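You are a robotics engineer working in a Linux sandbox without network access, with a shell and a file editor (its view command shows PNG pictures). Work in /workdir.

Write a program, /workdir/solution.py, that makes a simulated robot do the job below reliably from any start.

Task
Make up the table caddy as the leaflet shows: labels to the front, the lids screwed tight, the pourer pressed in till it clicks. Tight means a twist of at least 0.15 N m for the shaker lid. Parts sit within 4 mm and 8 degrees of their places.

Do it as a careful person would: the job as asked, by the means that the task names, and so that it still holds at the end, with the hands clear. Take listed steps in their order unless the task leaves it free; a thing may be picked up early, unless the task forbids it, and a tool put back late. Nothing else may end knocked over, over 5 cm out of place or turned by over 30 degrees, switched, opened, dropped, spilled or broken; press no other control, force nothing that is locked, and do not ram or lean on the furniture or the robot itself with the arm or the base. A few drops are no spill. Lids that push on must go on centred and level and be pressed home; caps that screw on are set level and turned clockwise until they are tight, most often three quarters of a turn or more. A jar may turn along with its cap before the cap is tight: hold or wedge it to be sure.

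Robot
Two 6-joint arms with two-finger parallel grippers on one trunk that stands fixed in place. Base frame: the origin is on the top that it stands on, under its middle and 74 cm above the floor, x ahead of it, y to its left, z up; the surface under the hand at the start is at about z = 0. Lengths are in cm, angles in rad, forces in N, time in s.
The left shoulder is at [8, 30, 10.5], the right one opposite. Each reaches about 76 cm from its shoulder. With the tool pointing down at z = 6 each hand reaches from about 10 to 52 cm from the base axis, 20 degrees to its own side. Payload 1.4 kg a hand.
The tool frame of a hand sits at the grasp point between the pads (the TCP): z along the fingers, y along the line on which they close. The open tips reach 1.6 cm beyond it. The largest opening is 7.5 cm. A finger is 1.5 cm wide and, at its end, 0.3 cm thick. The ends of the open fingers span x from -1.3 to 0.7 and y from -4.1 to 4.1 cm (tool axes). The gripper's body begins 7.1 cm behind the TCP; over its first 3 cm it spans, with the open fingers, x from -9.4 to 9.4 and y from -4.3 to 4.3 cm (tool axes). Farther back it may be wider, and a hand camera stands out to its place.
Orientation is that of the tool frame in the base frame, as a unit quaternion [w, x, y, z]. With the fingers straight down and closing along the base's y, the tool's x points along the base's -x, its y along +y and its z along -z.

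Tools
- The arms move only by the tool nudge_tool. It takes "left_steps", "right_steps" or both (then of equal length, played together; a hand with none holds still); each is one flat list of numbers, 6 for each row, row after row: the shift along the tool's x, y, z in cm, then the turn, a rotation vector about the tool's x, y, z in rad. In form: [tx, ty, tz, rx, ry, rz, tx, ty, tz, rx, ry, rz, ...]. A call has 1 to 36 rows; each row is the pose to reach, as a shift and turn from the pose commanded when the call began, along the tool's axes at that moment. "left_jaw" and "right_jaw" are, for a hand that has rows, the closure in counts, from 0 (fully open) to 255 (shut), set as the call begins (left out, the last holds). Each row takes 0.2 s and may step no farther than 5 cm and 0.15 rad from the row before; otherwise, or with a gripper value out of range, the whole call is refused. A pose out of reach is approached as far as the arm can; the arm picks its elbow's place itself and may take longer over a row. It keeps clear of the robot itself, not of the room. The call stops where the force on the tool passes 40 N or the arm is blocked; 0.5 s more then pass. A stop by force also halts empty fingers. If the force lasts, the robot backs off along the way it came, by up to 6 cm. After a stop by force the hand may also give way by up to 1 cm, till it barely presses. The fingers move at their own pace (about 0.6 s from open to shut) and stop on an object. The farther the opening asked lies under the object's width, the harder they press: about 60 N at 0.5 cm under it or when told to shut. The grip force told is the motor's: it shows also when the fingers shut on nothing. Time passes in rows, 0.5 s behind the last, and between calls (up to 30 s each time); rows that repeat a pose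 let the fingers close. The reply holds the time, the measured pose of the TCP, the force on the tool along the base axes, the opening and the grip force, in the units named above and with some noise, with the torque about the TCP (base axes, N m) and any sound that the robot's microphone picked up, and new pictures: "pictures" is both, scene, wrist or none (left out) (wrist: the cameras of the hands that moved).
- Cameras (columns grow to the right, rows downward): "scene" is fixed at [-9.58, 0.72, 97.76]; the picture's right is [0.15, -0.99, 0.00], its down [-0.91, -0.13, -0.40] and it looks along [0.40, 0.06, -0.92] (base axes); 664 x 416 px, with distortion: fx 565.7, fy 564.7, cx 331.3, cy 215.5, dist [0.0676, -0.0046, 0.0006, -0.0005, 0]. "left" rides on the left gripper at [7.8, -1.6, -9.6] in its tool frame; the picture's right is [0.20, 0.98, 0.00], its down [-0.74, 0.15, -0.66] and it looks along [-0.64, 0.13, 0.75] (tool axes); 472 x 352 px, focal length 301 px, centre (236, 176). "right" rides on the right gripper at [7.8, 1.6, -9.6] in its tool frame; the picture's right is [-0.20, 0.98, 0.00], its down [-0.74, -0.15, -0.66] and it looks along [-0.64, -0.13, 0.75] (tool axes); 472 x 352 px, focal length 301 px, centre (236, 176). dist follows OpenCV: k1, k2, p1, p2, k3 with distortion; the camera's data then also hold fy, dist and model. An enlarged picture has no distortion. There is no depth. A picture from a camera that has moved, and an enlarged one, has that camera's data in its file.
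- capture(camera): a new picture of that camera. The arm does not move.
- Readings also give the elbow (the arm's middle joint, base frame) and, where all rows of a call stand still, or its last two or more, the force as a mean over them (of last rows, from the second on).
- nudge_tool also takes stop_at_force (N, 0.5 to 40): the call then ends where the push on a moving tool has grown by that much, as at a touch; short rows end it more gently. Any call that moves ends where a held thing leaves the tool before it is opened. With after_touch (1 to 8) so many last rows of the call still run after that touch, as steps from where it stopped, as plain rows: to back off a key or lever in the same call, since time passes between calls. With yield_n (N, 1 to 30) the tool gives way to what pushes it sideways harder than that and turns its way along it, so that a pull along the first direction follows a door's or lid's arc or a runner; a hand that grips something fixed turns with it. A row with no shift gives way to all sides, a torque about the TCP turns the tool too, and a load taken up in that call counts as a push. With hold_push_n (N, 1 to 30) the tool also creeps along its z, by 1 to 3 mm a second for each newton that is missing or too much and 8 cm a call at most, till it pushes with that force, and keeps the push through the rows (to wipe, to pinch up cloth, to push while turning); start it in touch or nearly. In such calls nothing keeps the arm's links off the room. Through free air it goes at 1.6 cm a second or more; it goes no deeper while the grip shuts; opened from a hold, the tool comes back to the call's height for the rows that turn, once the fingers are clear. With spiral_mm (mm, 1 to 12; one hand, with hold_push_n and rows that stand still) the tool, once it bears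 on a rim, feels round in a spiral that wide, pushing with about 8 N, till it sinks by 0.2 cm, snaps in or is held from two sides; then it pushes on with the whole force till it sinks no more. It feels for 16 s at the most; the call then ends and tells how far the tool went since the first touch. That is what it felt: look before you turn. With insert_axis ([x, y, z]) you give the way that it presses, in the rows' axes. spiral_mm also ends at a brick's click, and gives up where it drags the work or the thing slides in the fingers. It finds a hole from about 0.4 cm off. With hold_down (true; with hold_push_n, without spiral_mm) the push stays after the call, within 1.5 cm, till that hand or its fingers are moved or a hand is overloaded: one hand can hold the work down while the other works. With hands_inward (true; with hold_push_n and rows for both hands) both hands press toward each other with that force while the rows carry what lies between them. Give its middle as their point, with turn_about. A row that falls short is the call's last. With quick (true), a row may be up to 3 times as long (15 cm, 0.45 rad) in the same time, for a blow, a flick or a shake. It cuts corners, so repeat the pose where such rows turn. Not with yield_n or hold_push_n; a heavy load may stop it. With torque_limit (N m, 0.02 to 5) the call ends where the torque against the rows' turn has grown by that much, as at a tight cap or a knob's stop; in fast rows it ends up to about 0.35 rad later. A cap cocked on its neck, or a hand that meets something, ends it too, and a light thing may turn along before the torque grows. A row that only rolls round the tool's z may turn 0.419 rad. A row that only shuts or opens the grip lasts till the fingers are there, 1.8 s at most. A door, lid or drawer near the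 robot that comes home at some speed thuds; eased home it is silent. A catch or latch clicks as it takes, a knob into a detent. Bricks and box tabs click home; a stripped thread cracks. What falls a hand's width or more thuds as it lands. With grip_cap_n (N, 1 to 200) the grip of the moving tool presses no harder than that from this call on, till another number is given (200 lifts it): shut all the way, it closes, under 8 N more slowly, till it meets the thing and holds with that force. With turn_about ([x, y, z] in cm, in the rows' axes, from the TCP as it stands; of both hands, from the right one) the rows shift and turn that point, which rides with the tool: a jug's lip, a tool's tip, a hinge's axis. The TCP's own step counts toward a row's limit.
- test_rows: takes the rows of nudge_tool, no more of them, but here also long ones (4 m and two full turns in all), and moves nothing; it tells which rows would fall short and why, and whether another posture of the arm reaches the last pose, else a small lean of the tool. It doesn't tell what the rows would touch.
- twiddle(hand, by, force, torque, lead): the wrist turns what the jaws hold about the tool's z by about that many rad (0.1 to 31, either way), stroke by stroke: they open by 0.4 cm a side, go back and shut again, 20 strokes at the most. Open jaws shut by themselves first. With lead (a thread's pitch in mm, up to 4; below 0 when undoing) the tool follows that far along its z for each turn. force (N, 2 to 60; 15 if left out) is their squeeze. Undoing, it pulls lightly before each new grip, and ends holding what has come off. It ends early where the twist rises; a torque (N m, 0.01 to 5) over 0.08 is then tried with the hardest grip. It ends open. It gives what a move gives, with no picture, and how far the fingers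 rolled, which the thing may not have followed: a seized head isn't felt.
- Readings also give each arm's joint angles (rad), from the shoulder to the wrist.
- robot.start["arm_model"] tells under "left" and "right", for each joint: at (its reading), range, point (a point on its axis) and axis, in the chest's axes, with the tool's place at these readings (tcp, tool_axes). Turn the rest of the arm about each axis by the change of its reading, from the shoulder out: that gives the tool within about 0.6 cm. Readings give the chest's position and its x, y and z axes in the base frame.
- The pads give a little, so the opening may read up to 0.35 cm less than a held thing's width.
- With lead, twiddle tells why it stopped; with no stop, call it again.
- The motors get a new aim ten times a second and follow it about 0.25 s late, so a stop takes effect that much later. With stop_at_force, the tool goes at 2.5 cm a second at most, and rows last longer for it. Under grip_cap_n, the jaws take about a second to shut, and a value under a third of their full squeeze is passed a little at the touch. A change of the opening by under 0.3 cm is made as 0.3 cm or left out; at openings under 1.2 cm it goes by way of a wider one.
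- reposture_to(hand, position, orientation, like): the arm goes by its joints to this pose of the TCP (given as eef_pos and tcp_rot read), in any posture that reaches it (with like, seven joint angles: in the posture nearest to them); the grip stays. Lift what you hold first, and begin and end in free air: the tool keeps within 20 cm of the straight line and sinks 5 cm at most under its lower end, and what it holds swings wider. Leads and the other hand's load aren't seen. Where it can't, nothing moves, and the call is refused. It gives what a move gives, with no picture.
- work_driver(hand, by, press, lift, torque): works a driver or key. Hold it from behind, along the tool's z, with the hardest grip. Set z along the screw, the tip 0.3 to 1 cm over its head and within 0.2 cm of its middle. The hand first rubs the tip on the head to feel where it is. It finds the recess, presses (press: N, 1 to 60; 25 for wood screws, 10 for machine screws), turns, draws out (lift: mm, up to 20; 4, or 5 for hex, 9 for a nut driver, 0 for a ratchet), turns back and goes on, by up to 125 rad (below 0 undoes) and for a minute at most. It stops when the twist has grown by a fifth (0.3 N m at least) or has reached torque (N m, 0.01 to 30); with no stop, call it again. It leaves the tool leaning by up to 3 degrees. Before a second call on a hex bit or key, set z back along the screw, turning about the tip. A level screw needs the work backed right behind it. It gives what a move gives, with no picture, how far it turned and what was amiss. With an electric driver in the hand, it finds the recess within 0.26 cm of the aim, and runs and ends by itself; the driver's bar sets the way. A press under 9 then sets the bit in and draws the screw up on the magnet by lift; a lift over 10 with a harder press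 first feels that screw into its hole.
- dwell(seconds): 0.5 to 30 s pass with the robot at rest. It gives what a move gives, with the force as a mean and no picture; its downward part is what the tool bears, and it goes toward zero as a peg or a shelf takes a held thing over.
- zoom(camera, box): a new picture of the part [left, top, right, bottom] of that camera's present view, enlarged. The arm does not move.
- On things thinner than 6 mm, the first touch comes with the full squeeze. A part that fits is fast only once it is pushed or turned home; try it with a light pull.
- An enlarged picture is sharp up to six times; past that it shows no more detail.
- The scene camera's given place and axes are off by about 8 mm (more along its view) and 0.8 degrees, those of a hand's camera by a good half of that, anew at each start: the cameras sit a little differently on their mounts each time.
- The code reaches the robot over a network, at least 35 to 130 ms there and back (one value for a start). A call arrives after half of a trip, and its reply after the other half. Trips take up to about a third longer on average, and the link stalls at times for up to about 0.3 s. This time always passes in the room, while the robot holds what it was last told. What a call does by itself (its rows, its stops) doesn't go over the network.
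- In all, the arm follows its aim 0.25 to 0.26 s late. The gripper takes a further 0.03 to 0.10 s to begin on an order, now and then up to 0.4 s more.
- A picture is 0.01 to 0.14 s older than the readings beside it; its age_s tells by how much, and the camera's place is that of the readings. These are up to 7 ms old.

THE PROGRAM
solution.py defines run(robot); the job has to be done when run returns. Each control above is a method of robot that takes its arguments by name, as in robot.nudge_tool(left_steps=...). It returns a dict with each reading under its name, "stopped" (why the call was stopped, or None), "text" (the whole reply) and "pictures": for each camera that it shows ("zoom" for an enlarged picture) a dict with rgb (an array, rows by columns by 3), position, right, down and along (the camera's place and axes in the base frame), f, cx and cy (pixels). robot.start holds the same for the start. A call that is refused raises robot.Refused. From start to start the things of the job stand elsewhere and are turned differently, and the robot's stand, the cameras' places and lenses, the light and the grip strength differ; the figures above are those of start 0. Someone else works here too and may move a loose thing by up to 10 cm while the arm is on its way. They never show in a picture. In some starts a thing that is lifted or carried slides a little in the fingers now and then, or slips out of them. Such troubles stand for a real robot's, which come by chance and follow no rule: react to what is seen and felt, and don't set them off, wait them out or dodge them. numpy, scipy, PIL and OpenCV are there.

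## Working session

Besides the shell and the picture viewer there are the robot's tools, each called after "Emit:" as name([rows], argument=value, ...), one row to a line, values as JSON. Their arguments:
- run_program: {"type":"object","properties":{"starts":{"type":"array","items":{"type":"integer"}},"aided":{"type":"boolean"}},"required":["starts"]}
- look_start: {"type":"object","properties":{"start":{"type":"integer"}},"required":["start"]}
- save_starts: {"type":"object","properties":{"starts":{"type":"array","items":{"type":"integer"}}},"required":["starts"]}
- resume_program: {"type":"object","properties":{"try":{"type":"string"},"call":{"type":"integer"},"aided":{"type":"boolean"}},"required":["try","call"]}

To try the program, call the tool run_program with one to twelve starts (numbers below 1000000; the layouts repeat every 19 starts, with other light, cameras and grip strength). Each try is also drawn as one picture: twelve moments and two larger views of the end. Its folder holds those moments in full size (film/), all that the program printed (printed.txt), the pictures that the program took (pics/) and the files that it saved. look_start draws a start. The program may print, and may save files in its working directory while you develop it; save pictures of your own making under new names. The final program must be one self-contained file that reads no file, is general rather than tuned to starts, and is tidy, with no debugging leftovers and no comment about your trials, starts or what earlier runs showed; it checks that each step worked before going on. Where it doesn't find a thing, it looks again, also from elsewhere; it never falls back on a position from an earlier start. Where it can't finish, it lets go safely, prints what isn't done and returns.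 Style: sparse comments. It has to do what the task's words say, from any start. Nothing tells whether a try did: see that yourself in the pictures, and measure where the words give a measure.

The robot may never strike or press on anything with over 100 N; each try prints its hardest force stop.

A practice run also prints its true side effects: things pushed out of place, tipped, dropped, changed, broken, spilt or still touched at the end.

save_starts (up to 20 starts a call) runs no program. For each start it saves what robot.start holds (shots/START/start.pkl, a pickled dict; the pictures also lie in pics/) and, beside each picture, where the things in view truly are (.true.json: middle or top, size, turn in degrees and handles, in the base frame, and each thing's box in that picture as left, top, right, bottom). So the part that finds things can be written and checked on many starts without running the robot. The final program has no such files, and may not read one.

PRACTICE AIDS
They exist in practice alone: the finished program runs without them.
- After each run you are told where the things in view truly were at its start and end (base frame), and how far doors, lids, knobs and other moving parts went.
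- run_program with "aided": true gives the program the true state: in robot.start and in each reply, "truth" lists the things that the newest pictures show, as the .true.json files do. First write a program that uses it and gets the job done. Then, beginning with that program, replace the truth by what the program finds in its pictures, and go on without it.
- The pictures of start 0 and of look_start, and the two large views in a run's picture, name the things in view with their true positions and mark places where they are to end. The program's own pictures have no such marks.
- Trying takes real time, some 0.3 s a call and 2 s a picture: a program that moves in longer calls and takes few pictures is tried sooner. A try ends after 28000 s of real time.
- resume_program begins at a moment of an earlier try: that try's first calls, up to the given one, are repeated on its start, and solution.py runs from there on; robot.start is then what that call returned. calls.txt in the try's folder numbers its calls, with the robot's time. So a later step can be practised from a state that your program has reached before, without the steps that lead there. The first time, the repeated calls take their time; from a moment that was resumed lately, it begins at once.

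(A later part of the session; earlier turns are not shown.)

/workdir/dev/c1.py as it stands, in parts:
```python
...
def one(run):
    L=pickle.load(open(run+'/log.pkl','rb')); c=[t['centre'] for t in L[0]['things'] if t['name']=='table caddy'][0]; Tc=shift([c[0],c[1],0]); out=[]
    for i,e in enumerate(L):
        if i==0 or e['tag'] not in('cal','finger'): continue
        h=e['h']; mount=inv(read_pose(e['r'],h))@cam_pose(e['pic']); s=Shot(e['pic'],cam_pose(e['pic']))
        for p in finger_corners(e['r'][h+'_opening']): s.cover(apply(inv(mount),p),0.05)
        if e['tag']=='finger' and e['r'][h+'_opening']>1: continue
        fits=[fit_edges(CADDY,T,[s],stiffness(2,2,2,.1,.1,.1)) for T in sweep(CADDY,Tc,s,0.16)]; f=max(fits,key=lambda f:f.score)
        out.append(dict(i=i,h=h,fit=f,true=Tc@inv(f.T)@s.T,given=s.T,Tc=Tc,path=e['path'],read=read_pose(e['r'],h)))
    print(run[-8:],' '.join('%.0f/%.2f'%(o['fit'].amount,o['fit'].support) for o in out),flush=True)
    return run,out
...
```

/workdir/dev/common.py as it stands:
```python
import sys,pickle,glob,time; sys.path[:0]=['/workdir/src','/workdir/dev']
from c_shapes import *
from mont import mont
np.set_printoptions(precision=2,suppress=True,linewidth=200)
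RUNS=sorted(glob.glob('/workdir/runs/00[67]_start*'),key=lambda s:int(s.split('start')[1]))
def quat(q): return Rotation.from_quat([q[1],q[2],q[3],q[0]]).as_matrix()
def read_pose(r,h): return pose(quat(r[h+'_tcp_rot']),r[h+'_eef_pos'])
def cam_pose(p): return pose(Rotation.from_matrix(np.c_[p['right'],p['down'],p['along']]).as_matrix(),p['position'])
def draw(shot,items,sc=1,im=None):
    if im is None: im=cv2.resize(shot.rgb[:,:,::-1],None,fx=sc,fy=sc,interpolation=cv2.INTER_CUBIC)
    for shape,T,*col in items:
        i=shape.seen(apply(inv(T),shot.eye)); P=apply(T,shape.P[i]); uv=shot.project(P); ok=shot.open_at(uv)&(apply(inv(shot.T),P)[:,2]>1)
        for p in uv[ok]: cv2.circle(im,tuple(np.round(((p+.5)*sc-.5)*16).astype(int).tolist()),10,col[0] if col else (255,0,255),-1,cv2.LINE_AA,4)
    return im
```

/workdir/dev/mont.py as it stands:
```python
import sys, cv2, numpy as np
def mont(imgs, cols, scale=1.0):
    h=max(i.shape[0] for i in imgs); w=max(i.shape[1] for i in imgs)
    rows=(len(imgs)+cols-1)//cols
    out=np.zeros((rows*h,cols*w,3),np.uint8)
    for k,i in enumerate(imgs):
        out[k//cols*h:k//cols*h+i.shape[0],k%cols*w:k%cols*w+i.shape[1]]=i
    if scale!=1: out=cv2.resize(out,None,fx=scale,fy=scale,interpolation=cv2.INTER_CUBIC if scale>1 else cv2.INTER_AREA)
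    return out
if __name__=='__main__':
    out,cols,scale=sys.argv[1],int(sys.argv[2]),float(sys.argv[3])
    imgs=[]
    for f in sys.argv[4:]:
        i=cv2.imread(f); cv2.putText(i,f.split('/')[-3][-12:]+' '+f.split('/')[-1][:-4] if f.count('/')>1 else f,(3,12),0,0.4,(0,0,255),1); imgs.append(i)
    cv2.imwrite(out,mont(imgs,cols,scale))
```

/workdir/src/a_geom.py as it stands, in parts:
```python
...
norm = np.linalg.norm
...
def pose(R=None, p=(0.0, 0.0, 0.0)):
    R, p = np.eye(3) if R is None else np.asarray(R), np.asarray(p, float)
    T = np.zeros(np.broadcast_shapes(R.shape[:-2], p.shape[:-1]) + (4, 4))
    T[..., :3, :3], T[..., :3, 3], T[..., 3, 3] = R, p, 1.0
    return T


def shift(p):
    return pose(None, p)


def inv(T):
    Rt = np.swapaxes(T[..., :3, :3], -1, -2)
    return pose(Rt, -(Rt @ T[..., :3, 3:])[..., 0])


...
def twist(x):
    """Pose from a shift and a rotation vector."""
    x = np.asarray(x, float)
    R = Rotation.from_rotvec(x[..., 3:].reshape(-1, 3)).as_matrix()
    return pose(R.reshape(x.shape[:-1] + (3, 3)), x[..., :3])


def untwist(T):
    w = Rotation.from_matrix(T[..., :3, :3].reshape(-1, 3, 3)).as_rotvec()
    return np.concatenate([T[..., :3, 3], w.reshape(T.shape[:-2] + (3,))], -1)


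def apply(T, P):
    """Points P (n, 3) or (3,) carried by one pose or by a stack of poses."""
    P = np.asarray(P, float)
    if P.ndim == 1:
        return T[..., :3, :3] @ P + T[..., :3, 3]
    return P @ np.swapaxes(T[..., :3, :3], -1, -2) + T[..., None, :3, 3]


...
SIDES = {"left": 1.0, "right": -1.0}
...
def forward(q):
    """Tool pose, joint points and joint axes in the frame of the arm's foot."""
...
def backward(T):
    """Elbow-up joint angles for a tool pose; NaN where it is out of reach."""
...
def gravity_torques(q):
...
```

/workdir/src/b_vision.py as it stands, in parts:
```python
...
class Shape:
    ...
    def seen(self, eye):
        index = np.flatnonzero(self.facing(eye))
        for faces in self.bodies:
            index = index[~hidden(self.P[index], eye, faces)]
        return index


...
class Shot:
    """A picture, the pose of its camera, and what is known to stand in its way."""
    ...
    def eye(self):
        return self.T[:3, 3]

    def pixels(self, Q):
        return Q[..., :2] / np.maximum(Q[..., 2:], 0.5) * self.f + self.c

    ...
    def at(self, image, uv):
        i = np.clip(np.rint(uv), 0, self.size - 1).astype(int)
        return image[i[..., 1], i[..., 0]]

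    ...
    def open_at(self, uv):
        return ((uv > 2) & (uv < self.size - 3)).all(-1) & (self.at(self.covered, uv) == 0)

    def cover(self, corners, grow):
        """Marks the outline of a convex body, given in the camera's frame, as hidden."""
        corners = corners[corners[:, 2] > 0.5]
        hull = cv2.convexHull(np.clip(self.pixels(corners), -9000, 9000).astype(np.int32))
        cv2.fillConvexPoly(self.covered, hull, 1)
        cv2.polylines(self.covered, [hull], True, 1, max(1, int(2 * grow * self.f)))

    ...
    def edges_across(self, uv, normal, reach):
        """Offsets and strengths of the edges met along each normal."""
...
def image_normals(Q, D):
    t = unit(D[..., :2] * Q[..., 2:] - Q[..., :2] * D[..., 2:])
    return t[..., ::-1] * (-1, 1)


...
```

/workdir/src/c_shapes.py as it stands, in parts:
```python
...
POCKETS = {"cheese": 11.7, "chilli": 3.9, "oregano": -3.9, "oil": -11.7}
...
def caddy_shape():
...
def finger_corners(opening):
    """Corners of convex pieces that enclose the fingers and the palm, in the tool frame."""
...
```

View /workdir/start0/pics/000_scene.png

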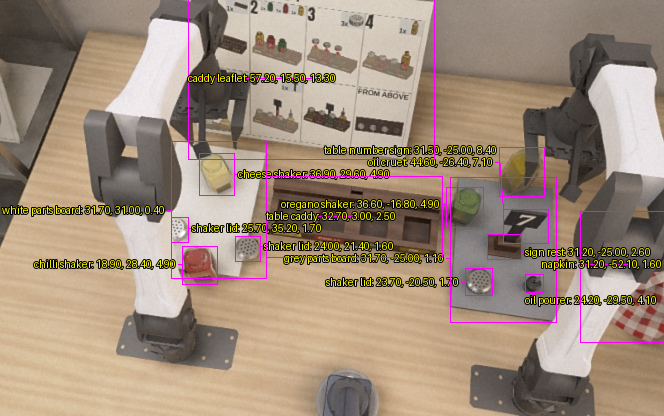

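```bash
cd /workdir && cat > dev/c2.py <<'EOF'
from common import *
from scipy.optimize import least_squares
D=pickle.load(open('/workdir/v/c1.pkl','rb'))
def data(run,h):
    out=[]
    for o in D[run]:
        if o['h']!=h or o['fit'].support<0.62 or o['fit'].amount<60: continue
        base=shift([6,30*SIDES[h],0]); q=backward(inv(base)@o['read']); out.append(dict(o,q=q,base=base,mount=inv(o['read'])@o['given'],way=np.sign(o['path'][-1]-o['path'][-2]),dq=o['path'][-1]-o['path'][-2],err=o['path'][-1]-q))
    return out
if __name__=='__main__':
  for name,use in (('off',(0,0,0)),('grav',(1,0,0)),('grav+bl',(1,1,0)),('grav+bl+gain',(1,1,1))):
    X=[];R=[];C=[]
    for run in D:
      for h in SIDES:
        oo=data(run,h); Q=np.array([o['q'] for o in oo]); G=gravity_torques(Q); W=np.array([np.clip(o['dq']/0.03,-1,1) for o in oo]); M=np.mean([untwist(o['mount']) for o in oo],0); M=twist(M)
        Tc=oo[0]['Tc']; seen=inv(np.array([o['true'] for o in oo]))@Tc
        Lw=np.array([np.linalg.cholesky(np.linalg.inv(np.linalg.inv(o['fit'].info)*1.0+np.diag(np.r_[[.03]*3,[.001]*3]**2))).T for o in oo])
        def res(x,raw=False):
            C=oo[0]['base']@twist(x[:6])@forward(Q+x[6:12]+use[0]*x[18:24]*G+use[1]*x[24:30]*W+use[2]*x[30:36]*(Q-Q.mean(0)))[0]@M@twist(x[12:18])
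            E=untwist(inv(Tc)@C@seen)
            if raw: return E
            return np.r_[(Lw@E[...,None]).ravel(),x/np.r_[[.6]*3,[.02]*3,[.03,.03,.03,.05,.05,.08],[.5]*3,[.01]*3,[.01]*6,[.005]*6,[.02]*6]]
        s=least_squares(res,np.zeros(36),loss='soft_l1',f_scale=2); X.append(s.x); R.append(res(s.x,True)); C.append(s.cost)
    X=np.array(X); R=np.concatenate(R); print(name,'cost',np.sum(C),'mad',np.median(np.abs(R),0)*1.48*np.r_[[10]*3,[57.3]*3],'p95',np.percentile(np.abs(R),95,axis=0)*np.r_[[10]*3,[57.3]*3])
    for k,n in enumerate(['base','off','mount','sag','bl','gain']):
        sc=np.r_[[1]*3,[57.3]*3] if n in('base','mount') else 57.3 if n!='gain' else 100
        print('   ',n,'L mean',X[::2,6*k:6*k+6].mean(0)*sc,'R mean',X[1::2,6*k:6*k+6].mean(0)*sc,'std',X[:,6*k:6*k+6].std(0)*sc)
    if name=='grav+bl': print(X[:,:6]*np.r_[[1]*3,[57.3]*3]); print(X[:,18:30]*57.3)
EOF
export OMP_NUM_THREADS=1 OPENBLAS_NUM_THREADS=1; time python dev/c2.py
```

```text
off cost 3021.1448040472133 mad [0.7  0.66 0.55 0.21 0.25 0.14] p95 [1.43 1.55 1.43 0.5  1.05 0.34]
    base L mean [ 0.27  0.18 -0.64  0.26 -0.85  0.01] R mean [ 0.59 -0.05 -0.67 -0.25 -0.69  0.04] std [0.69 0.32 0.23 0.32 0.3  0.12]
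    off L mean [ 0.02  0.55 -0.08  0.26 -0.26  0.43] R mean [ 0.08  0.4  -0.01  1.05 -0.26  0.27] std [0.26 0.35 0.43 1.56 1.31 2.63]
    mount L mean [-0.01  0.17 -0.12 -0.15 -0.01 -0.02] R mean [ 0.05  0.13 -0.29  0.05  0.06  0.02] std [0.22 0.29 0.64 0.34 0.19 0.16]
    sag L mean [0. 0. 0. 0. 0. 0.] R mean [0. 0. 0. 0. 0. 0.] std [0. 0. 0. 0. 0. 0.]
    bl L mean [0. 0. 0. 0. 0. 0.] R mean [0. 0. 0. 0. 0. 0.] std [0. 0. 0. 0. 0. 0.]
    gain L mean [0. 0. 0. 0. 0. 0.] R mean [0. 0. 0. 0. 0. 0.] std [0. 0. 0. 0. 0. 0.]
grav cost 2449.2635366920554 mad [0.62 0.52 0.42 0.14 0.27 0.13] p95 [1.36 1.38 1.22 0.44 1.   0.31]
    base L mean [ 0.31  0.08 -0.52 -0.   -1.07  0.01] R mean [ 0.61  0.05 -0.57 -0.   -0.91  0.03] std [0.69 0.34 0.2  0.23 0.33 0.11]
    off L mean [ 0.03  0.32 -0.13  0.08 -0.22  0.4 ] R mean [ 0.06  0.1  -0.31  0.91 -0.29  0.32] std [0.24 0.48 0.87 1.51 1.3  2.62]
    mount L mean [-0.03  0.08  0.   -0.1  -0.    0.  ] R mean [ 0.06  0.03 -0.15  0.1   0.05  0.01] std [0.22 0.31 0.62 0.33 0.19 0.16]
    sag L mean [0.   0.05 0.06 0.22 0.69 0.19] R mean [-0.    0.05  0.09  0.23  0.66  0.21] std [0.   0.02 0.09 0.14 0.27 0.21]
    bl L mean [0. 0. 0. 0. 0. 0.] R mean [0. 0. 0. 0. 0. 0.] std [0. 0. 0. 0. 0. 0.]
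    gain L mean [0. 0. 0. 0. 0. 0.] R mean [0. 0. 0. 0. 0. 0.] std [0. 0. 0. 0. 0. 0.]
grav+bl cost 1793.38441233661 mad [0.37 0.35 0.4  0.14 0.27 0.09] p95 [0.88 1.21 1.13 0.4  1.02 0.24]
    base L mean [ 0.28  0.05 -0.55 -0.06 -1.07  0.01] R mean [ 0.58  0.06 -0.56  0.08 -0.91  0.04] std [0.67 0.32 0.17 0.25 0.35 0.11]
    off L mean [ 0.03  0.4  -0.21  0.15 -0.22  0.34] R mean [ 0.08  0.31 -0.32  0.88 -0.3   0.35] std [0.25 0.51 0.71 1.48 1.28 2.65]
    mount L mean [-0.04  0.08 -0.01 -0.09  0.01  0.02] R mean [ 0.06  0.04 -0.17  0.1   0.05  0.01] std [0.23 0.31 0.63 0.32 0.19 0.16]
    sag L mean [-0.    0.04  0.05  0.2   0.69  0.18] R mean [-0.    0.04  0.08  0.22  0.66  0.13] std [0.   0.02 0.08 0.13 0.24 0.17]
    bl L mean [-0.12 -0.    0.01 -0.   -0.01 -0.02] R mean [-0.12 -0.01 -0.    0.   -0.02 -0.04] std [0.03 0.03 0.03 0.03 0.04 0.03]
    gain L mean [0. 0. 0. 0. 0. 0.] R mean [0. 0. 0. 0. 0. 0.] std [0. 0. 0. 0. 0. 0.]
[[ 0.51  0.37 -0.6  -0.18 -1.43 -0.1 ]
 [ 0.95  0.3  -0.57  0.5  -1.27 -0.1 ]
 [ 0.83 -0.19 -0.67 -0.04 -1.27  0.08]
 [ 0.93  0.   -0.6  -0.26 -1.19  0.01]
 [-0.7  -0.03 -0.65 -0.25 -1.77 -0.02]
 [-0.81  0.51 -0.22  0.18 -0.75  0.15]
 [ 0.98  0.31 -0.55 -0.04 -1.11 -0.03]
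 [ 0.55 -0.11 -0.86 -0.2  -0.54 -0.06]
 [ 0.06 -0.82 -0.6  -0.38 -0.49 -0.01]
 [ 1.44 -0.04 -0.81  0.18 -0.71 -0.02]
 [ 0.42 -0.05 -0.45  0.14 -0.97  0.07]
 [ 0.91  0.18 -0.72  0.05 -0.9  -0.14]
 [-0.77  0.01 -0.31 -0.03 -0.73  0.02]
 [ 1.02  0.32 -0.72  0.17 -0.8   0.1 ]
 [ 0.52 -0.17 -0.72 -0.26 -1.28 -0.18]
 [ 1.05 -0.25 -0.46 -0.05 -1.4   0.1 ]
 [ 0.01  0.17 -0.59  0.36 -1.18  0.25]
 [ 0.87 -0.15 -0.34 -0.09 -0.64  0.  ]
 [-0.52 -0.17 -0.51 -0.08 -0.78 -0.02]
 [ 0.61 -0.   -0.73 -0.08 -0.58 -0.03]
 [-0.1   0.27 -0.63  0.08 -0.51  0.21]
 [ 0.85  0.37 -0.36  0.84 -1.67  0.17]
 [ 0.27  0.95 -0.18  0.05 -1.19  0.08]
 [-0.52  0.22 -0.44  0.16 -0.59  0.19]
 [ 1.26  0.01 -0.63 -0.27 -1.07 -0.11]
 [ 0.87 -0.17 -0.48 -0.12 -0.97  0.16]
 [ 1.15  0.08 -0.66  0.1  -1.22 -0.05]
 [-0.59 -0.33 -0.59 -0.17 -0.76 -0.03]]
[[ 0.    0.05 -0.    0.33  1.1   0.73 -0.12 -0.01  0.02 -0.04  0.04  0.  ]
 [-0.    0.04 -0.11  0.46  0.7   0.18 -0.11  0.   -0.   -0.05  0.01 -0.02]
 [-0.    0.04 -0.04  0.21  0.66  0.52 -0.13  0.02  0.01 -0.04 -0.04 -0.02]
 [-0.    0.02  0.04  0.37  0.63  0.15 -0.15  0.04 -0.01  0.   -0.04 -0.02]
 [-0.    0.07  0.07  0.25  1.22 -0.05 -0.12  0.02  0.03 -0.02  0.05 -0.05]
 [ 0.    0.06  0.12  0.28  0.57  0.26 -0.12 -0.   -0.    0.07 -0.06 -0.06]
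 [ 0.    0.04  0.16  0.15  0.84 -0.   -0.15 -0.   -0.01  0.02  0.   -0.02]
 [-0.    0.01  0.12  0.15  0.9   0.01 -0.08  0.    0.02 -0.01  0.01 -0.04]
 [ 0.    0.08 -0.16  0.38  0.49  0.15 -0.13  0.01 -0.    0.02 -0.1   0.06]
 [-0.    0.07  0.11  0.08  0.65  0.35 -0.14 -0.06 -0.04 -0.05 -0.1  -0.  ]
 [-0.    0.02  0.12 -0.15  0.66  0.3  -0.11  0.05  0.07 -0.02  0.01 -0.07]
 [-0.    0.06 -0.03  0.44  0.7   0.09 -0.14 -0.02  0.03  0.05  0.02 -0.02]
 [-0.    0.04  0.04  0.2   0.68 -0.08 -0.12 -0.05 -0.02 -0.06 -0.01 -0.03]
 [ 0.    0.05  0.17  0.12  0.26 -0.03 -0.14 -0.11 -0.04 -0.03 -0.05 -0.06]
 [-0.    0.07  0.06  0.3   0.77  0.12 -0.16 -0.02  0.07  0.03 -0.02 -0.04]
 [-0.    0.03  0.17  0.13  0.69  0.27 -0.1  -0.02 -0.03 -0.    0.01 -0.01]
 [ 0.    0.01  0.1   0.    0.51  0.04 -0.07  0.03 -0.04 -0.04  0.03 -0.02]
 [ 0.    0.04  0.1   0.16  0.62  0.08 -0.08 -0.    0.04  0.01  0.01 -0.06]
 [ 0.    0.07  0.06  0.38  0.88  0.1  -0.07 -0.05  0.    0.02 -0.   -0.03]
 [ 0.    0.03  0.09  0.16  0.53  0.03 -0.11  0.03  0.03 -0.02 -0.02 -0.01]
 [-0.    0.07  0.16  0.02  0.63  0.26 -0.13  0.    0.03 -0.02 -0.   -0.02]
 [ 0.    0.04  0.13  0.14  1.22  0.18 -0.15 -0.05 -0.    0.   -0.08 -0.05]
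 [ 0.    0.01  0.09  0.18  0.65  0.06 -0.12  0.02 -0.01  0.01  0.   -0.02]
 [-0.    0.03  0.1   0.26  0.46 -0.06 -0.05  0.02 -0.01  0.03 -0.04 -0.12]
 [ 0.    0.01 -0.    0.33  0.32  0.13 -0.11  0.03  0.07  0.06 -0.   -0.07]
 [ 0.    0.02  0.02  0.15  0.46  0.22 -0.2   0.   -0.01 -0.01 -0.   -0.01]
 [ 0.    0.04  0.1   0.24  0.23  0.24 -0.09 -0.05 -0.02  0.04 -0.05 -0.01]
 [-0.    0.06  0.11  0.18  0.82  0.14 -0.11 -0.02 -0.    0.01  0.02 -0.04]]
grav+bl+gain cost 1657.821579890985 mad [0.34 0.34 0.38 0.12 0.26 0.09] p95 [0.83 1.13 1.12 0.41 0.98 0.24]
    base L mean [ 0.28  0.04 -0.48 -0.11 -1.13  0.01] R mean [ 0.59  0.05 -0.49  0.1  -0.96  0.04] std [0.68 0.32 0.16 0.28 0.35 0.11]
    off L mean [ 0.03  0.28 -0.01 -0.01 -0.24  0.34] R mean [ 0.1   0.08 -0.05  0.71 -0.27  0.33] std [0.25 0.57 0.72 1.42 1.25 2.66]
    mount L mean [-0.03  0.05  0.02 -0.11  0.01  0.02] R mean [ 0.06  0.02 -0.12  0.1   0.05  0.01] std [0.23 0.31 0.64 0.32 0.19 0.16]
    sag L mean [0.   0.07 0.05 0.27 0.08 0.06] R mean [0.   0.06 0.06 0.32 0.08 0.06] std [0.   0.06 0.1  0.17 0.34 0.09]
    bl L mean [-0.12  0.    0.01 -0.01 -0.   -0.01] R mean [-0.12 -0.01 -0.01 -0.02 -0.03 -0.03] std [0.03 0.04 0.03 0.04 0.04 0.05]
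    gain L mean [ 0.03 -0.33 -0.01  0.15 -0.63 -0.05] R mean [ 0.11 -0.17  0.15  0.31 -0.56 -0.03] std [0.2  0.76 0.31 0.51 0.31 0.06]
real	0m16.192s
user	0m16.123s
sys	0m0.036s
```

```bash
cd /workdir && cat > dev/c3.py <<'EOF'
from common import *
from c2 import data,D
import c_shapes
# line ids
ids=[];names=[]
class S2(Shape):
    def edge(s,a,b,*k):
        n0=len(s.P); super().edge(a,b,*k); ids.extend([len(names)]*(len(s.P)-n0)); names.append((np.array(a),np.array(b)))
c_shapes.Shape=S2; CAD=c_shapes.caddy_shape(); ids=np.array(ids)
# group equal lines over the pockets
def key(a,b):
    m=(a+b)/2; d=np.abs(b-a).argmax()
    if abs(m[1])<15 and norm(b-a)<6 and not (m[0]>3): m=m-[0,min(POCKETS.values(),key=lambda y:abs(y-m[1])),0]
    return (int(d),)+tuple(np.round(m,2).tolist())
keys=sorted({key(*n) for n in names}); gid=np.array([keys.index(key(*names[i])) for i in ids]); NG=len(keys)
views=[]
for run in D:
    L=pickle.load(open(run+'/log.pkl','rb'))
    for h in SIDES:
        oo=data(run,h); M=twist(np.mean([untwist(o['mount']) for o in oo],0))
        for o in oo:
            e=L[o['i']]; s=Shot(e['pic'],o['true'])
            for p in finger_corners(e['r'][h+'_opening']): s.cover(apply(inv(M),p),0.05)
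            Mm=inv(s.T)@o['Tc']; i=CAD.seen(inv(Mm)[:3,3]); Q=apply(Mm,CAD.P[i]); uv=s.pixels(Q); k=s.open_at(uv); i,Q,uv=i[k],Q[k],uv[k]
            n=image_normals(Q,CAD.D[i]@Mm[:3,:3].T); off,st=s.edges_across(uv,n,4); w=st*np.exp(-.5*(off/1.5)**2); b=w.argmax(1); r=np.arange(len(b)); k=(st[r,b]>.55)&(np.abs(off[r,b])<2.5)
            views.append(dict(a=(run,h),o=o,M=M,i=i[k],n=n[k],uv=(uv+n*off[r,b][:,None])[k],f=s.f,c=s.c))
pickle.dump((views,keys,gid,CAD.P),open('/workdir/v/c3.pkl','wb'))
EOF
cat > dev/c4.py <<'EOF'
from common import *
views,keys,gid,P0=pickle.load(open('/workdir/v/c3.pkl','rb')); NG=len(keys)
arms=sorted({v['a'] for v in views}); NA=36; NGl=3*NG+4
sig=np.r_[[.6,.6,.6],[float(sys.argv[1])]*3,[.03,.03,.03,.05,.05,.08],[.5]*3,[.01]*3,[.005]*6,[.003]*6,[.002]*6]
X=np.zeros((len(arms),NA)); G=np.zeros(NGl)
def cam(v,x):
    o=v['o']; x=np.atleast_2d(x)
    return o['base']@twist(x[:,:6])@forward(o['q']+x[:,6:12]+x[:,18:24]*gravity_torques(o['q'])+x[:,24:30]*np.clip(o['dq']/.03,-1,1)+x[:,30:36]*(o['q']-[0,0,0,-.8,0,0]))[0]@v['M']@twist(x[:,12:18])
for it in range(7):
    N=len(arms)*NA+NGl; H=np.zeros((N,N)); g=np.zeros(N); rs=[]; per=np.zeros((NG,2))
    for v in views:
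        a=arms.index(v['a']); C=cam(v,X[a]+np.r_[np.zeros((1,NA)),np.eye(NA)*1e-5]); P=P0[v['i']]+G[:3*NG].reshape(-1,3)[gid[v['i']]]
        Q=apply(inv(C)@v['o']['Tc'],P); xy=Q[...,:2]/Q[...,2:]; r2=(xy**2).sum(-1,keepdims=True); uv=xy*(v['f']+G[-4])*(1+G[-1]*r2/100)+v['c']+G[-3:-1]; r=((uv-v['uv'])*v['n']).sum(-1)
        Ja=((r[1:]-r[0])/1e-5).T; r=r[0]; q=Q[0]; n=v['n']; gg=(v['f']/q[:,2:]*np.c_[n,-(n*q[:,:2]).sum(1)/q[:,2]])@C[0,:3,:3].T
        Jg=np.zeros((len(r),NGl)); 
        for k in range(3): Jg[np.arange(len(r)),3*gid[v['i']]+k]=gg[:,k]
        Jg[:,-4]=(xy[0]*n).sum(1); Jg[:,-3:-1]=n; Jg[:,-1]=(xy[0]*n).sum(1)*v['f']*r2[0,:,0]/100
        w=1/(1+(r/(0.5 if it>2 else 50))**2)/0.4**2/8; J=np.c_[Ja,Jg]; ix=np.r_[a*NA+np.arange(NA),len(arms)*NA+np.arange(NGl)]
        # free slip per view
        gs=gg@C[0,:3,:3]; Js=np.c_[gs,np.cross(q,gs)]; Hs=Js.T@(Js*w[:,None])+np.diag(1/np.r_[[.015]*3,[.0007]*3]**2); B=J.T@(Js*w[:,None]); K=B@np.linalg.inv(Hs)
        H[np.ix_(ix,ix)]+=J.T@(J*w[:,None])-K@B.T; g[ix]+=J.T@(w*r)-K@(Js.T@(w*r)); rs.append(r); np.add.at(per,gid[v['i']],np.c_[np.ones(len(r)),np.minimum(r*r,4)])
    pr=np.r_[np.tile(1/sig**2,len(arms)),[1/.2**2]*(3*NG),[1/float(sys.argv[2])**2]*4]; x=np.r_[X.ravel(),G]; x=x-np.linalg.solve(H+np.diag(pr),g+pr*x); X=x[:-NGl].reshape(-1,NA); G=x[-NGl:]
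    rs=np.concatenate(rs); print(it,np.median(np.abs(rs))*1.48,end='; ')
print(); print('intr',G[-4:])
for k,d,p in zip(keys,G[:3*NG].reshape(-1,3),per):
    if p[0]>60: print(k,np.array(k[1:])+d,int(p[0]),'%.2f'%np.sqrt(p[1]/p[0]))
for k,n in enumerate(['base','off','mount','sag','bl','gain']):
    sc=np.r_[[1]*3,[57.3]*3] if n in('base','mount') else 57.3 if n!='gain' else 100
    print('   ',n,'L mean',X[::2,6*k:6*k+6].mean(0)*sc,'R mean',X[1::2,6*k:6*k+6].mean(0)*sc,'std',X[:,6*k:6*k+6].std(0)*sc)
print(np.c_[X[:,:3],X[:,6:12]*57.3,X[:,12:15],X[:,15:18]*57.3])
EOF
export OMP_NUM_THREADS=1 OPENBLAS_NUM_THREADS=1; time python dev/c3.py; time python dev/c4.py 0.003 3
```

```text
0 9.864053781887973; 1 0.6632728505642551; 2 0.42395467410028115; 3 0.42124044223413676; 4 0.3725058904416931; 5 0.3562255152075142; 6 0.3546732981901033; 
intr [-0.36  0.   -0.28  0.  ]
(0, -1.4, -2.43, 0.8) [-1.4  -2.48  0.76] 3007 0.54
(0, -1.4, -2.43, 3.0) [-1.39 -2.48  3.07] 7859 0.45
(0, -1.4, 2.43, 0.8) [-1.43  2.46  0.74] 2910 0.61
(0, -1.4, 2.43, 3.0) [-1.2   2.43  3.06] 7797 0.43
(0, -1.3, -15.5, 3.0) [ -1.26 -15.49   3.07] 2171 0.55
(0, -1.3, 15.5, 3.0) [-1.24 15.49  3.04] 2153 0.62
(0, 0.0, -15.5, 0.0) [ -0.   -15.5    0.01] 235 0.46
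(0, 0.0, 15.5, 0.0) [-0.   15.48 -0.07] 198 0.48
(0, 3.7, -15.5, 4.58) [  3.72 -15.48   4.62] 910 0.59
(0, 3.7, 15.5, 4.58) [ 3.72 15.48  4.57] 913 0.48
(0, 3.76, -1.08, 4.58) [ 3.75 -1.12  4.63] 290 0.43
(0, 3.76, 1.08, 4.58) [3.76 1.08 4.61] 296 0.40
(1, -5.0, 0.0, 0.0) [-5.06 -0.03 -0.01] 9074 0.42
(1, -5.0, 0.0, 0.9) [-5.07  0.03  1.01] 6758 0.78
(1, -5.0, 0.0, 2.6) [-5.08  0.02  2.67] 7132 0.85
(1, -5.0, 0.0, 3.0) [-5.01  0.1   3.07] 11293 0.62
(1, -3.83, 0.0, 0.8) [-3.93 -0.01  0.81] 493 0.61
(1, -3.83, 0.0, 3.0) [-3.93 -0.06  3.12] 7514 0.41
(1, 1.03, 0.0, 0.8) [1.01 0.   0.72] 5551 0.40
(1, 1.03, 0.0, 3.0) [1.03 0.01 2.97] 8082 0.32
(1, 2.4, 0.0, 3.0) [ 2.31 -0.02  3.05] 12177 0.34
(1, 2.4, 0.0, 4.58) [2.41 0.   4.56] 12449 0.35
(1, 3.47, 0.0, 4.58) [ 3.34 -0.01  4.62] 879 0.34
(1, 4.05, 0.0, 4.58) [ 4.05 -0.    4.55] 871 0.51
(1, 5.0, 0.0, 0.0) [ 4.91 -0.   -0.11] 209 0.66
(1, 5.0, 0.0, 4.58) [4.97 0.   4.56] 11974 0.37
(2, -5.0, -15.5, 1.5) [ -5.04 -15.47   1.5 ] 599 0.56
(2, -5.0, -2.63, 1.75) [-5.1  -2.63  1.69] 1693 0.68
(2, -5.0, 2.63, 1.75) [-5.1   2.61  1.75] 1670 0.69
(2, -5.0, 15.5, 1.5) [-5.04 15.45  1.53] 575 0.47
(2, 2.4, -15.5, 3.79) [  2.39 -15.46   3.8 ] 450 0.56
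(2, 2.4, 15.5, 3.79) [ 2.42 15.46  3.82] 443 0.49
(2, 5.0, -15.5, 2.29) [  4.89 -15.48   2.31] 188 0.48
(2, 5.0, 15.5, 2.29) [ 4.92 15.46  2.29] 193 0.42
    base L mean [ 0.14  0.07 -0.11  0.1  -0.22  0.  ] R mean [ 0.45  0.04 -0.16 -0.09 -0.12  0.  ] std [0.67 0.27 0.16 0.15 0.2  0.  ]
    off L mean [ 0.08  0.33 -0.05  0.12 -0.22  0.34] R mean [ 0.06  0.17 -0.15  0.88 -0.3   0.36] std [0.35 0.32 0.54 1.47 1.26 2.63]
    mount L mean [-0.03  0.07 -0.   -0.08 -0.   -0.  ] R mean [ 0.06  0.04 -0.15  0.11  0.04 -0.  ] std [0.22 0.3  0.64 0.32 0.18 0.16]
    sag L mean [0.   0.03 0.02 0.2  0.3  0.01] R mean [0.   0.03 0.05 0.2  0.29 0.01] std [0.   0.02 0.06 0.12 0.11 0.03]
    bl L mean [-0.12 -0.    0.01 -0.02 -0.01 -0.02] R mean [-0.12 -0.01 -0.   -0.01 -0.02 -0.03] std [0.03 0.03 0.03 0.03 0.03 0.04]
    gain L mean [ 0.06 -0.01 -0.02 -0.01 -0.16 -0.05] R mean [ 0.06 -0.   -0.   -0.   -0.17 -0.02] std [0.09 0.02 0.09 0.07 0.06 0.05]
[[-0.22  0.23 -0.16  0.66  0.17 -0.83  0.03 -2.09 -0.04  0.02  0.45 -0.65 -0.21  0.41  0.35]
 [ 0.58  0.3  -0.02  0.34  0.39  0.34  0.98 -2.21 -0.57  0.05 -0.26 -0.13  0.22  0.2   0.16]
 [ 1.01  0.07 -0.16 -0.12  0.42  0.36  1.63 -0.17 -2.06 -0.21 -0.09  0.4  -0.1  -0.3  -0.14]
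 [-0.74 -0.35 -0.16 -0.11 -0.28 -0.19 -1.73  1.13 -2.47  0.1   0.13 -0.55 -0.16  0.14  0.13]
 [ 0.36  0.4  -0.11 -0.22  0.51  0.31  0.47  0.29  4.77 -0.14  0.27 -0.41 -0.64  0.2   0.13]
 [ 0.77  0.29 -0.18 -0.42 -0.01  1.47  0.61  0.64  2.2   0.13  0.19 -0.08  0.55 -0.19 -0.26]
 [ 0.6  -0.16 -0.24  0.25  0.6   0.16  1.09 -1.28 -4.19  0.19  0.43 -0.4  -0.43 -0.06 -0.04]
 [ 0.79  0.04 -0.18 -0.12  0.48 -0.17  1.46 -0.04  0.59  0.37 -0.49 -0.73 -0.42 -0.05 -0.22]
 [ 0.38 -0.09 -0.23 -0.65  0.46 -0.05  0.75  2.24  1.3   0.25 -0.2   0.29  0.31  0.13 -0.01]
 [ 0.85 -0.28 -0.03  0.2   0.82 -0.22  1.73 -0.97 -3.61  0.24  0.2   0.23  0.27  0.12  0.1 ]
 [-0.26  0.15 -0.13  0.9   0.6  -0.23 -0.64 -2.49 -1.64 -0.12  0.2   1.68  0.31 -0.13 -0.07]
 [ 0.76 -0.15  0.05 -0.03 -0.04  0.24  1.23  0.45  1.22 -0.2  -0.15 -0.06 -0.29 -0.23 -0.15]
 [-0.67 -0.12 -0.02 -0.05 -0.11 -0.35 -1.62  0.35 -1.14 -0.25 -0.1  -1.21 -0.08  0.    0.14]
 [ 0.54 -0.01 -0.33 -0.1  -0.04 -0.73  1.63  0.97  3.63  0.19 -0.33 -0.17  0.45  0.23  0.05]
 [ 0.14  0.86  0.22  0.42  1.15 -0.42  0.17 -1.46  7.73  0.02 -0.13 -0.96 -0.39 -0.01 -0.16]
 [-0.57  0.23 -0.02  0.56  0.38 -0.79 -0.75 -2.1   0.36 -0.23 -0.22  0.14  0.39  0.01  0.09]
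 [ 1.16 -0.01 -0.18 -0.18  0.36  0.13  2.6   1.19  1.04 -0.25 -0.07  0.48 -0.02  0.04  0.1 ]
 [ 0.72 -0.17  0.04  0.49  0.53  0.36  1.07 -1.07 -1.22  0.19  0.14 -0.85  0.5   0.05 -0.02]
 [-0.83 -0.04 -0.19 -0.    0.27  0.08 -2.17  0.06  0.12 -0.12  0.05  0.43  0.22 -0.09 -0.04]
 [-0.92  0.46  0.06  0.46 -0.03 -0.76 -2.24 -2.08  2.13  0.16 -0.3  -0.46  0.19  0.15  0.01]
 [ 0.91  0.31 -0.23 -0.03  0.03 -0.35  1.94 -0.31  3.25  0.27 -0.46 -0.76 -0.33  0.25  0.07]
 [ 0.47 -0.11 -0.31 -0.22  0.06 -0.82  1.68  0.45  0.05 -0.28  0.24  0.69  0.46  0.02  0.14]
 [-0.16 -0.5  -0.19 -0.07 -0.02 -0.25 -0.37  0.86 -3.02  0.33  0.4   0.94  0.2  -0.07 -0.15]
 [ 1.27 -0.13 -0.53 -0.11  0.16 -0.94  3.02  0.65 -1.88  0.1   0.09  0.46 -0.15 -0.28 -0.23]
 [ 0.38 -0.11 -0.02  0.22 -0.01  0.81  0.19 -0.13 -0.45 -0.44 -0.05  0.5  -0.05 -0.11  0.07]
 [ 0.81  0.09 -0.43 -0.4  -0.15  0.49  1.64  1.65  3.98 -0.27  0.54 -0.71 -0.08  0.34  0.31]
 [-0.89  0.03  0.13  0.06  0.25 -0.13 -2.31 -0.19 -0.94  0.08  0.24 -0.37  0.14 -0.27 -0.25]
 [ 0.94  0.29 -0.2   0.27  0.06 -0.38  2.04 -1.71  0.68  0.34  0.74  0.14 -0.34 -0.02 -0.14]]
real	0m2.207s
user	0m1.942s
sys	0m0.209s

real	0m5.200s
user	0m5.093s
sys	0m0.098s
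```

```bash
cd /workdir && cat > dev/c5.py <<'EOF'
from common import *
views,keys,gid,P0=pickle.load(open('/workdir/v/c3.pkl','rb')); NG=len(keys)
names=['front','top','rx','rz','back','px','phx','phy','floor','l0','l1','lh','len','sx','shx','shy','lx']
Mx=np.zeros((NG,3,len(names))); I=names.index
for g,(d,x,y,z) in enumerate(keys):
    lab=x==-5 and (z in(.9,2.6,1.75))
    if d!=0:
        if x==-5: Mx[g,0,I('lx' if lab else 'front')]=1
        if x==2.4: Mx[g,0,I('rx')]=1
        if x==5: Mx[g,0,I('back')]=1
        if x in(-3.83,1.03): Mx[g,0,I('px')]=1; Mx[g,0,I('phx')]=np.sign(x)
        if x in(3.47,4.05): Mx[g,0,I('sx')]=1; Mx[g,0,I('shx')]=np.sign(x-3.76)
    if d!=1:
        for v,n in((2.43,'phy'),(15.5,'len'),(1.08,'shy'),(2.63,'lh')):
            if abs(y)==v: Mx[g,1,I(n)]=np.sign(y)
    if d!=2:
        for v,n in((3,'top'),(4.58,'rz'),(.8,'floor'),(.9,'l0'),(2.6,'l1')):
            if z==v: Mx[g,2,I(n)]=1
v0=np.array([-5,3,2.4,4.58,5,-1.4,2.43,2.43,.8,.9,2.6,2.63,15.5,3.76,.29,1.08,-5])
arms=sorted({v['a'] for v in views}); NA=36; NGl=len(names)+4
A=[float(a) for a in sys.argv[1:]]
sig=np.r_[[A[0]]*3,[A[1]]*3,[.01,.01,.012,.03,.03,.05],[.25,.35,.6],[.006,.004,.004],[1e-4,.001,.002,.006,.02,.02],[.003]*6,[A[2]]*6]
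X=np.zeros((len(arms),NA)); G=np.zeros(NGl); home=backward(inv(shift([6,30,0]))@pose(np.diag([-1.,1,-1]),[39.7,29.7,12]))
def cam(v,x):
    o=v['o']; x=np.atleast_2d(x); sh=forward(home)[0][:3,3]-forward(home+x[:,6:12]+A[4]*x[:,18:24]*gravity_torques(home))[0][:,:3,3]
    return o['base']@shift(sh)@twist(x[:,:6])@forward(o['q']+x[:,6:12]+x[:,18:24]*gravity_torques(o['q'])+x[:,24:30]*np.clip(o['dq']/.03,-1,1)+x[:,30:36]*(o['q']-home))[0]@v['M']@twist(x[:,12:18])
for it in range(7):
    N=len(arms)*NA+NGl; H=np.zeros((N,N)); g=np.zeros(N); rs=[]; per=np.zeros((NG,3)); slips=[]
    for v in views:
        a=arms.index(v['a']); C=cam(v,X[a]+np.r_[np.zeros((1,NA)),np.eye(NA)*1e-5]); P=P0[v['i']]+(Mx@G[:-4])[gid[v['i']]]
        Q=apply(inv(C)@v['o']['Tc'],P); xy=Q[...,:2]/Q[...,2:]; r2=(xy**2).sum(-1,keepdims=True); uv=xy*(v['f']+G[-4])*(1+G[-1]*r2/100)+v['c']+G[-3:-1]; r=((uv-v['uv'])*v['n']).sum(-1)
        Ja=((r[1:]-r[0])/1e-5).T; r=r[0]; q=Q[0]; n=v['n']; gg=(v['f']/q[:,2:]*np.c_[n,-(n*q[:,:2]).sum(1)/q[:,2]])@C[0,:3,:3].T
        Jg=np.zeros((len(r),NGl)); Jg[:,:-4]=np.einsum('ni,nij->nj',gg,Mx[gid[v['i']]])
        Jg[:,-4]=(xy[0]*n).sum(1); Jg[:,-3:-1]=n; Jg[:,-1]=(xy[0]*n).sum(1)*v['f']*r2[0,:,0]/100
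        w=1/(1+(r/(0.5 if it>2 else 50))**2)/0.4**2/8; J=np.c_[Ja,Jg]; ix=np.r_[a*NA+np.arange(NA),len(arms)*NA+np.arange(NGl)]
        gs=gg@C[0,:3,:3]; Js=np.c_[gs,np.cross(q,gs)]; Hs=Js.T@(Js*w[:,None])+np.diag(1/np.r_[[.015]*3,[.0007]*3]**2); B=J.T@(Js*w[:,None]); K=B@np.linalg.inv(Hs)
        H[np.ix_(ix,ix)]+=J.T@(J*w[:,None])-K@B.T; g[ix]+=J.T@(w*r)-K@(Js.T@(w*r)); rs.append(r); r=r-Js@np.linalg.solve(Hs,Js.T@(w*r)); np.add.at(per,gid[v['i']],np.c_[np.ones(len(r)),np.minimum(r*r,4),r])
    pr=np.r_[np.tile(1/sig**2,len(arms)),[1/.2**2]*(NGl-4),[1/A[3]**2]*4]; x=np.r_[X.ravel(),G]; x=x-np.linalg.solve(H+np.diag(pr),g+pr*x); X=x[:-NGl].reshape(-1,NA); G=x[-NGl:]
    rs=np.concatenate(rs)
print('mad',np.median(np.abs(rs))*1.48,'intr',G[-4:]); print({n:round(float(a),3) for n,a in zip(names,v0+G[:-4])})
for k,n in enumerate(['base','off','mount','sag','bl','gain']):
    sc=np.r_[[1]*3,[57.3]*3] if n in('base','mount') else 57.3 if n!='gain' else 100
    print('   ',n,'L mean',X[::2,6*k:6*k+6].mean(0)*sc,'R mean',X[1::2,6*k:6*k+6].mean(0)*sc,'std',X[:,6*k:6*k+6].std(0)*sc)
EOF
export OMP_NUM_THREADS=1 OPENBLAS_NUM_THREADS=1; python dev/c5.py 0.3 0.0001 0.00001 3 1;python dev/c5.py 0.3 0.0001 0.00001 .01 1; python dev/c5.py 0.3 0.005 0.00001 .01 1;  python dev/c5.py 0.3 0.0001 0.01 .01 1; python dev/c5.py 0.01 0.0001 0.00001 .01 1; python dev/c5.py 0.01 0.0001 0.00001 .01 0
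```

```text
mad 0.4890795375582435 intr [ 0.27  0.   -0.63  0.08]
{'front': -4.981, 'top': 3.117, 'rx': 2.379, 'rz': 4.689, 'back': 4.96, 'px': -1.419, 'phx': 2.445, 'phy': 2.456, 'floor': 0.823, 'l0': 1.076, 'l1': 2.719, 'lh': 2.618, 'len': 15.471, 'sx': 3.698, 'shx': 0.334, 'shy': 1.103, 'lx': -5.038}
    base L mean [-0.04  0.06 -0.42  0.   -0.    0.  ] R mean [-0.05 -0.03 -0.37 -0.   -0.   -0.  ] std [0.1 0.1 0.1 0.  0.  0. ]
    off L mean [ 0.16  0.17  0.02  0.01 -0.08  0.1 ] R mean [ 0.01  0.06  0.02  0.74 -0.42  0.57] std [0.38 0.37 0.48 1.44 1.27 2.64]
    mount L mean [-0.03  0.03 -0.06 -0.08  0.02  0.03] R mean [ 0.07 -0.   -0.2   0.12  0.02 -0.01] std [0.23 0.31 0.63 0.31 0.16 0.14]
    sag L mean [0.   0.04 0.02 0.19 0.34 0.67] R mean [0.   0.04 0.04 0.22 0.38 0.45] std [0.   0.02 0.05 0.14 0.27 0.67]
    bl L mean [-0.12 -0.01 -0.01 -0.04 -0.   -0.03] R mean [-0.12 -0.02 -0.01 -0.01 -0.03 -0.03] std [0.03 0.05 0.04 0.05 0.04 0.04]
    gain L mean [-0. -0. -0. -0. -0. -0.] R mean [-0.  0.  0. -0. -0. -0.] std [0. 0. 0. 0. 0. 0.]
mad 0.4921630921756059 intr [ 0.  0. -0.  0.]
{'front': -4.979, 'top': 3.115, 'rx': 2.379, 'rz': 4.685, 'back': 4.96, 'px': -1.419, 'phx': 2.445, 'phy': 2.456, 'floor': 0.821, 'l0': 1.077, 'l1': 2.719, 'lh': 2.618, 'len': 15.472, 'sx': 3.698, 'shx': 0.334, 'shy': 1.103, 'lx': -5.037}
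    base L mean [-0.04  0.07 -0.43  0.   -0.    0.  ] R mean [-0.05 -0.03 -0.38 -0.   -0.   -0.  ] std [0.1 0.1 0.1 0.  0.  0. ]
    off L mean [ 0.16  0.17  0.01  0.02 -0.09  0.1 ] R mean [ 0.    0.04  0.    0.74 -0.42  0.57] std [0.38 0.37 0.49 1.43 1.27 2.64]
    mount L mean [-0.03  0.04 -0.04 -0.17  0.02  0.03] R mean [ 0.07  0.01 -0.18  0.02  0.01 -0.01] std [0.23 0.31 0.64 0.31 0.16 0.14]
    sag L mean [0.   0.04 0.02 0.19 0.33 0.96] R mean [0.   0.04 0.04 0.22 0.37 0.68] std [0.   0.02 0.05 0.14 0.28 0.7 ]
    bl L mean [-0.12 -0.01 -0.01 -0.04 -0.   -0.03] R mean [-0.12 -0.01 -0.01 -0.01 -0.03 -0.04] std [0.03 0.05 0.04 0.05 0.04 0.05]
    gain L mean [ 0. -0.  0. -0. -0. -0.] R mean [-0.  0.  0. -0. -0. -0.] std [0. 0. 0. 0. 0. 0.]
mad 0.4011182715045734 intr [ 0. -0. -0.  0.]
{'front': -5.071, 'top': 3.101, 'rx': 2.303, 'rz': 4.688, 'back': 4.89, 'px': -1.5, 'phx': 2.457, 'phy': 2.456, 'floor': 0.82, 'l0': 1.049, 'l1': 2.679, 'lh': 2.618, 'len': 15.474, 'sx': 3.619, 'shx': 0.336, 'shy': 1.102, 'lx': -5.12}
    base L mean [ 0.04  0.04 -0.66  0.16 -0.75  0.03] R mean [ 0.01 -0.03 -0.56 -0.18 -0.61  0.  ] std [0.07 0.08 0.15 0.23 0.24 0.06]
    off L mean [ 0.04  0.25 -0.14  0.14 -0.22  0.32] R mean [ 0.07  0.07 -0.13  0.87 -0.31  0.39] std [0.31 0.28 0.36 1.48 1.27 2.64]
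    mount L mean [-0.02  0.06 -0.02 -0.11 -0.01 -0.  ] R mean [ 0.06  0.03 -0.18  0.06  0.04  0.01] std [0.22 0.3  0.64 0.32 0.17 0.15]
    sag L mean [0.   0.03 0.03 0.2  0.55 0.58] R mean [0.   0.03 0.05 0.23 0.51 0.3 ] std [0.   0.02 0.04 0.12 0.21 0.53]
    bl L mean [-0.11  0.    0.01 -0.02 -0.   -0.03] R mean [-0.12 -0.01 -0.   -0.01 -0.02 -0.03] std [0.03 0.03 0.03 0.03 0.03 0.03]
    gain L mean [ 0. -0. -0. -0. -0. -0.] R mean [ 0.  0.  0.  0. -0. -0.] std [0. 0. 0. 0. 0. 0.]
mad 0.4659388232602986 intr [ 0. -0. -0.  0.]
{'front': -4.972, 'top': 3.114, 'rx': 2.387, 'rz': 4.685, 'back': 4.968, 'px': -1.41, 'phx': 2.445, 'phy': 2.456, 'floor': 0.82, 'l0': 1.073, 'l1': 2.714, 'lh': 2.618, 'len': 15.471, 'sx': 3.706, 'shx': 0.334, 'shy': 1.103, 'lx': -5.028}
    base L mean [-0.05  0.07 -0.44  0.   -0.    0.  ] R mean [-0.05 -0.01 -0.39 -0.   -0.    0.  ] std [0.1  0.11 0.12 0.   0.   0.  ]
    off L mean [ 0.17  0.08  0.04  0.19 -0.06  0.12] R mean [ 0.04  0.06 -0.04  0.98 -0.45  0.56] std [0.38 0.19 0.41 1.43 1.28 2.64]
    mount L mean [-0.03  0.04 -0.05 -0.17  0.02  0.03] R mean [ 0.07  0.01 -0.18  0.02  0.01 -0.01] std [0.23 0.3  0.65 0.31 0.17 0.14]
    sag L mean [ 0.    0.04 -0.    0.08  0.13  0.43] R mean [ 0.    0.03  0.02  0.13 -0.    0.47] std [0.   0.02 0.04 0.16 0.65 0.48]
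    bl L mean [-0.12 -0.01 -0.01 -0.03 -0.   -0.02] R mean [-0.11 -0.02 -0.01 -0.02 -0.02 -0.03] std [0.03 0.05 0.05 0.06 0.04 0.05]
    gain L mean [ 0.08 -0.06 -0.1  -0.38 -0.13 -0.09] R mean [-0.02  0.13  0.07 -0.26 -0.35 -0.03] std [0.18 0.42 0.3  0.41 0.56 0.08]
mad 0.5513620706205801 intr [ 0.01 -0.   -0.01 -0.  ]
{'front': -4.891, 'top': 3.167, 'rx': 2.464, 'rz': 4.732, 'back': 5.048, 'px': -1.338, 'phx': 2.444, 'phy': 2.459, 'floor': 0.869, 'l0': 1.142, 'l1': 2.79, 'lh': 2.62, 'len': 15.483, 'sx': 3.785, 'shx': 0.334, 'shy': 1.103, 'lx': -4.966}
    base L mean [-0.    0.01 -0.01  0.   -0.    0.  ] R mean [-0.   -0.   -0.01 -0.   -0.   -0.  ] std [0.   0.01 0.   0.   0.   0.  ]
    off L mean [ 0.14 -0.02 -0.33 -0.01 -0.1   0.36] R mean [ 0.02 -0.14 -0.35  0.68 -0.43  0.36] std [0.37 0.32 0.5  1.41 1.28 2.63]
    mount L mean [ 0.03 -0.1   0.13 -0.15 -0.14  0.19] R mean [ 0.02 -0.13 -0.03  0.03  0.13 -0.12] std [0.23 0.3  0.64 0.32 0.23 0.23]
    sag L mean [0.   0.03 0.11 0.26 1.15 0.82] R mean [0.   0.04 0.13 0.27 1.13 0.41] std [0.   0.03 0.06 0.13 0.26 0.73]
    bl L mean [-0.12  0.03 -0.01 -0.04 -0.   -0.02] R mean [-0.12  0.02  0.01 -0.01 -0.03 -0.04] std [0.03 0.05 0.04 0.04 0.04 0.04]
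    gain L mean [ 0. -0. -0. -0. -0. -0.] R mean [ 0.  0.  0. -0. -0. -0.] std [0. 0. 0. 0. 0. 0.]
mad 0.5041804511675714 intr [ 0. -0. -0.  0.]
{'front': -5.084, 'top': 3.116, 'rx': 2.274, 'rz': 4.684, 'back': 4.855, 'px': -1.524, 'phx': 2.444, 'phy': 2.456, 'floor': 0.822, 'l0': 1.079, 'l1': 2.721, 'lh': 2.618, 'len': 15.471, 'sx': 3.593, 'shx': 0.334, 'shy': 1.103, 'lx': -5.143}
    base L mean [ 0.  0. -0.  0. -0.  0.] R mean [-0. -0. -0. -0. -0. -0.] std [0. 0. 0. 0. 0. 0.]
    off L mean [ 0.15 -0.06 -0.18  0.08 -0.09  0.2 ] R mean [ 0.01 -0.07 -0.13  0.78 -0.42  0.52] std [0.39 0.23 0.4  1.39 1.27 2.62]
    mount L mean [-0.02  0.05 -0.05 -0.18 -0.03  0.1 ] R mean [ 0.06  0.02 -0.19  0.02  0.04 -0.04] std [0.23 0.3  0.64 0.31 0.19 0.18]
    sag L mean [0.   0.05 0.07 0.15 0.43 0.94] R mean [0.   0.04 0.07 0.2  0.43 0.66] std [0.   0.02 0.04 0.15 0.22 0.64]
    bl L mean [-0.12 -0.01 -0.01 -0.03 -0.01 -0.03] R mean [-0.12 -0.01 -0.   -0.   -0.03 -0.04] std [0.03 0.05 0.04 0.05 0.04 0.05]
    gain L mean [-0. -0. -0. -0. -0. -0.] R mean [-0. -0.  0. -0. -0. -0.] std [0. 0. 0. 0. 0. 0.]
```

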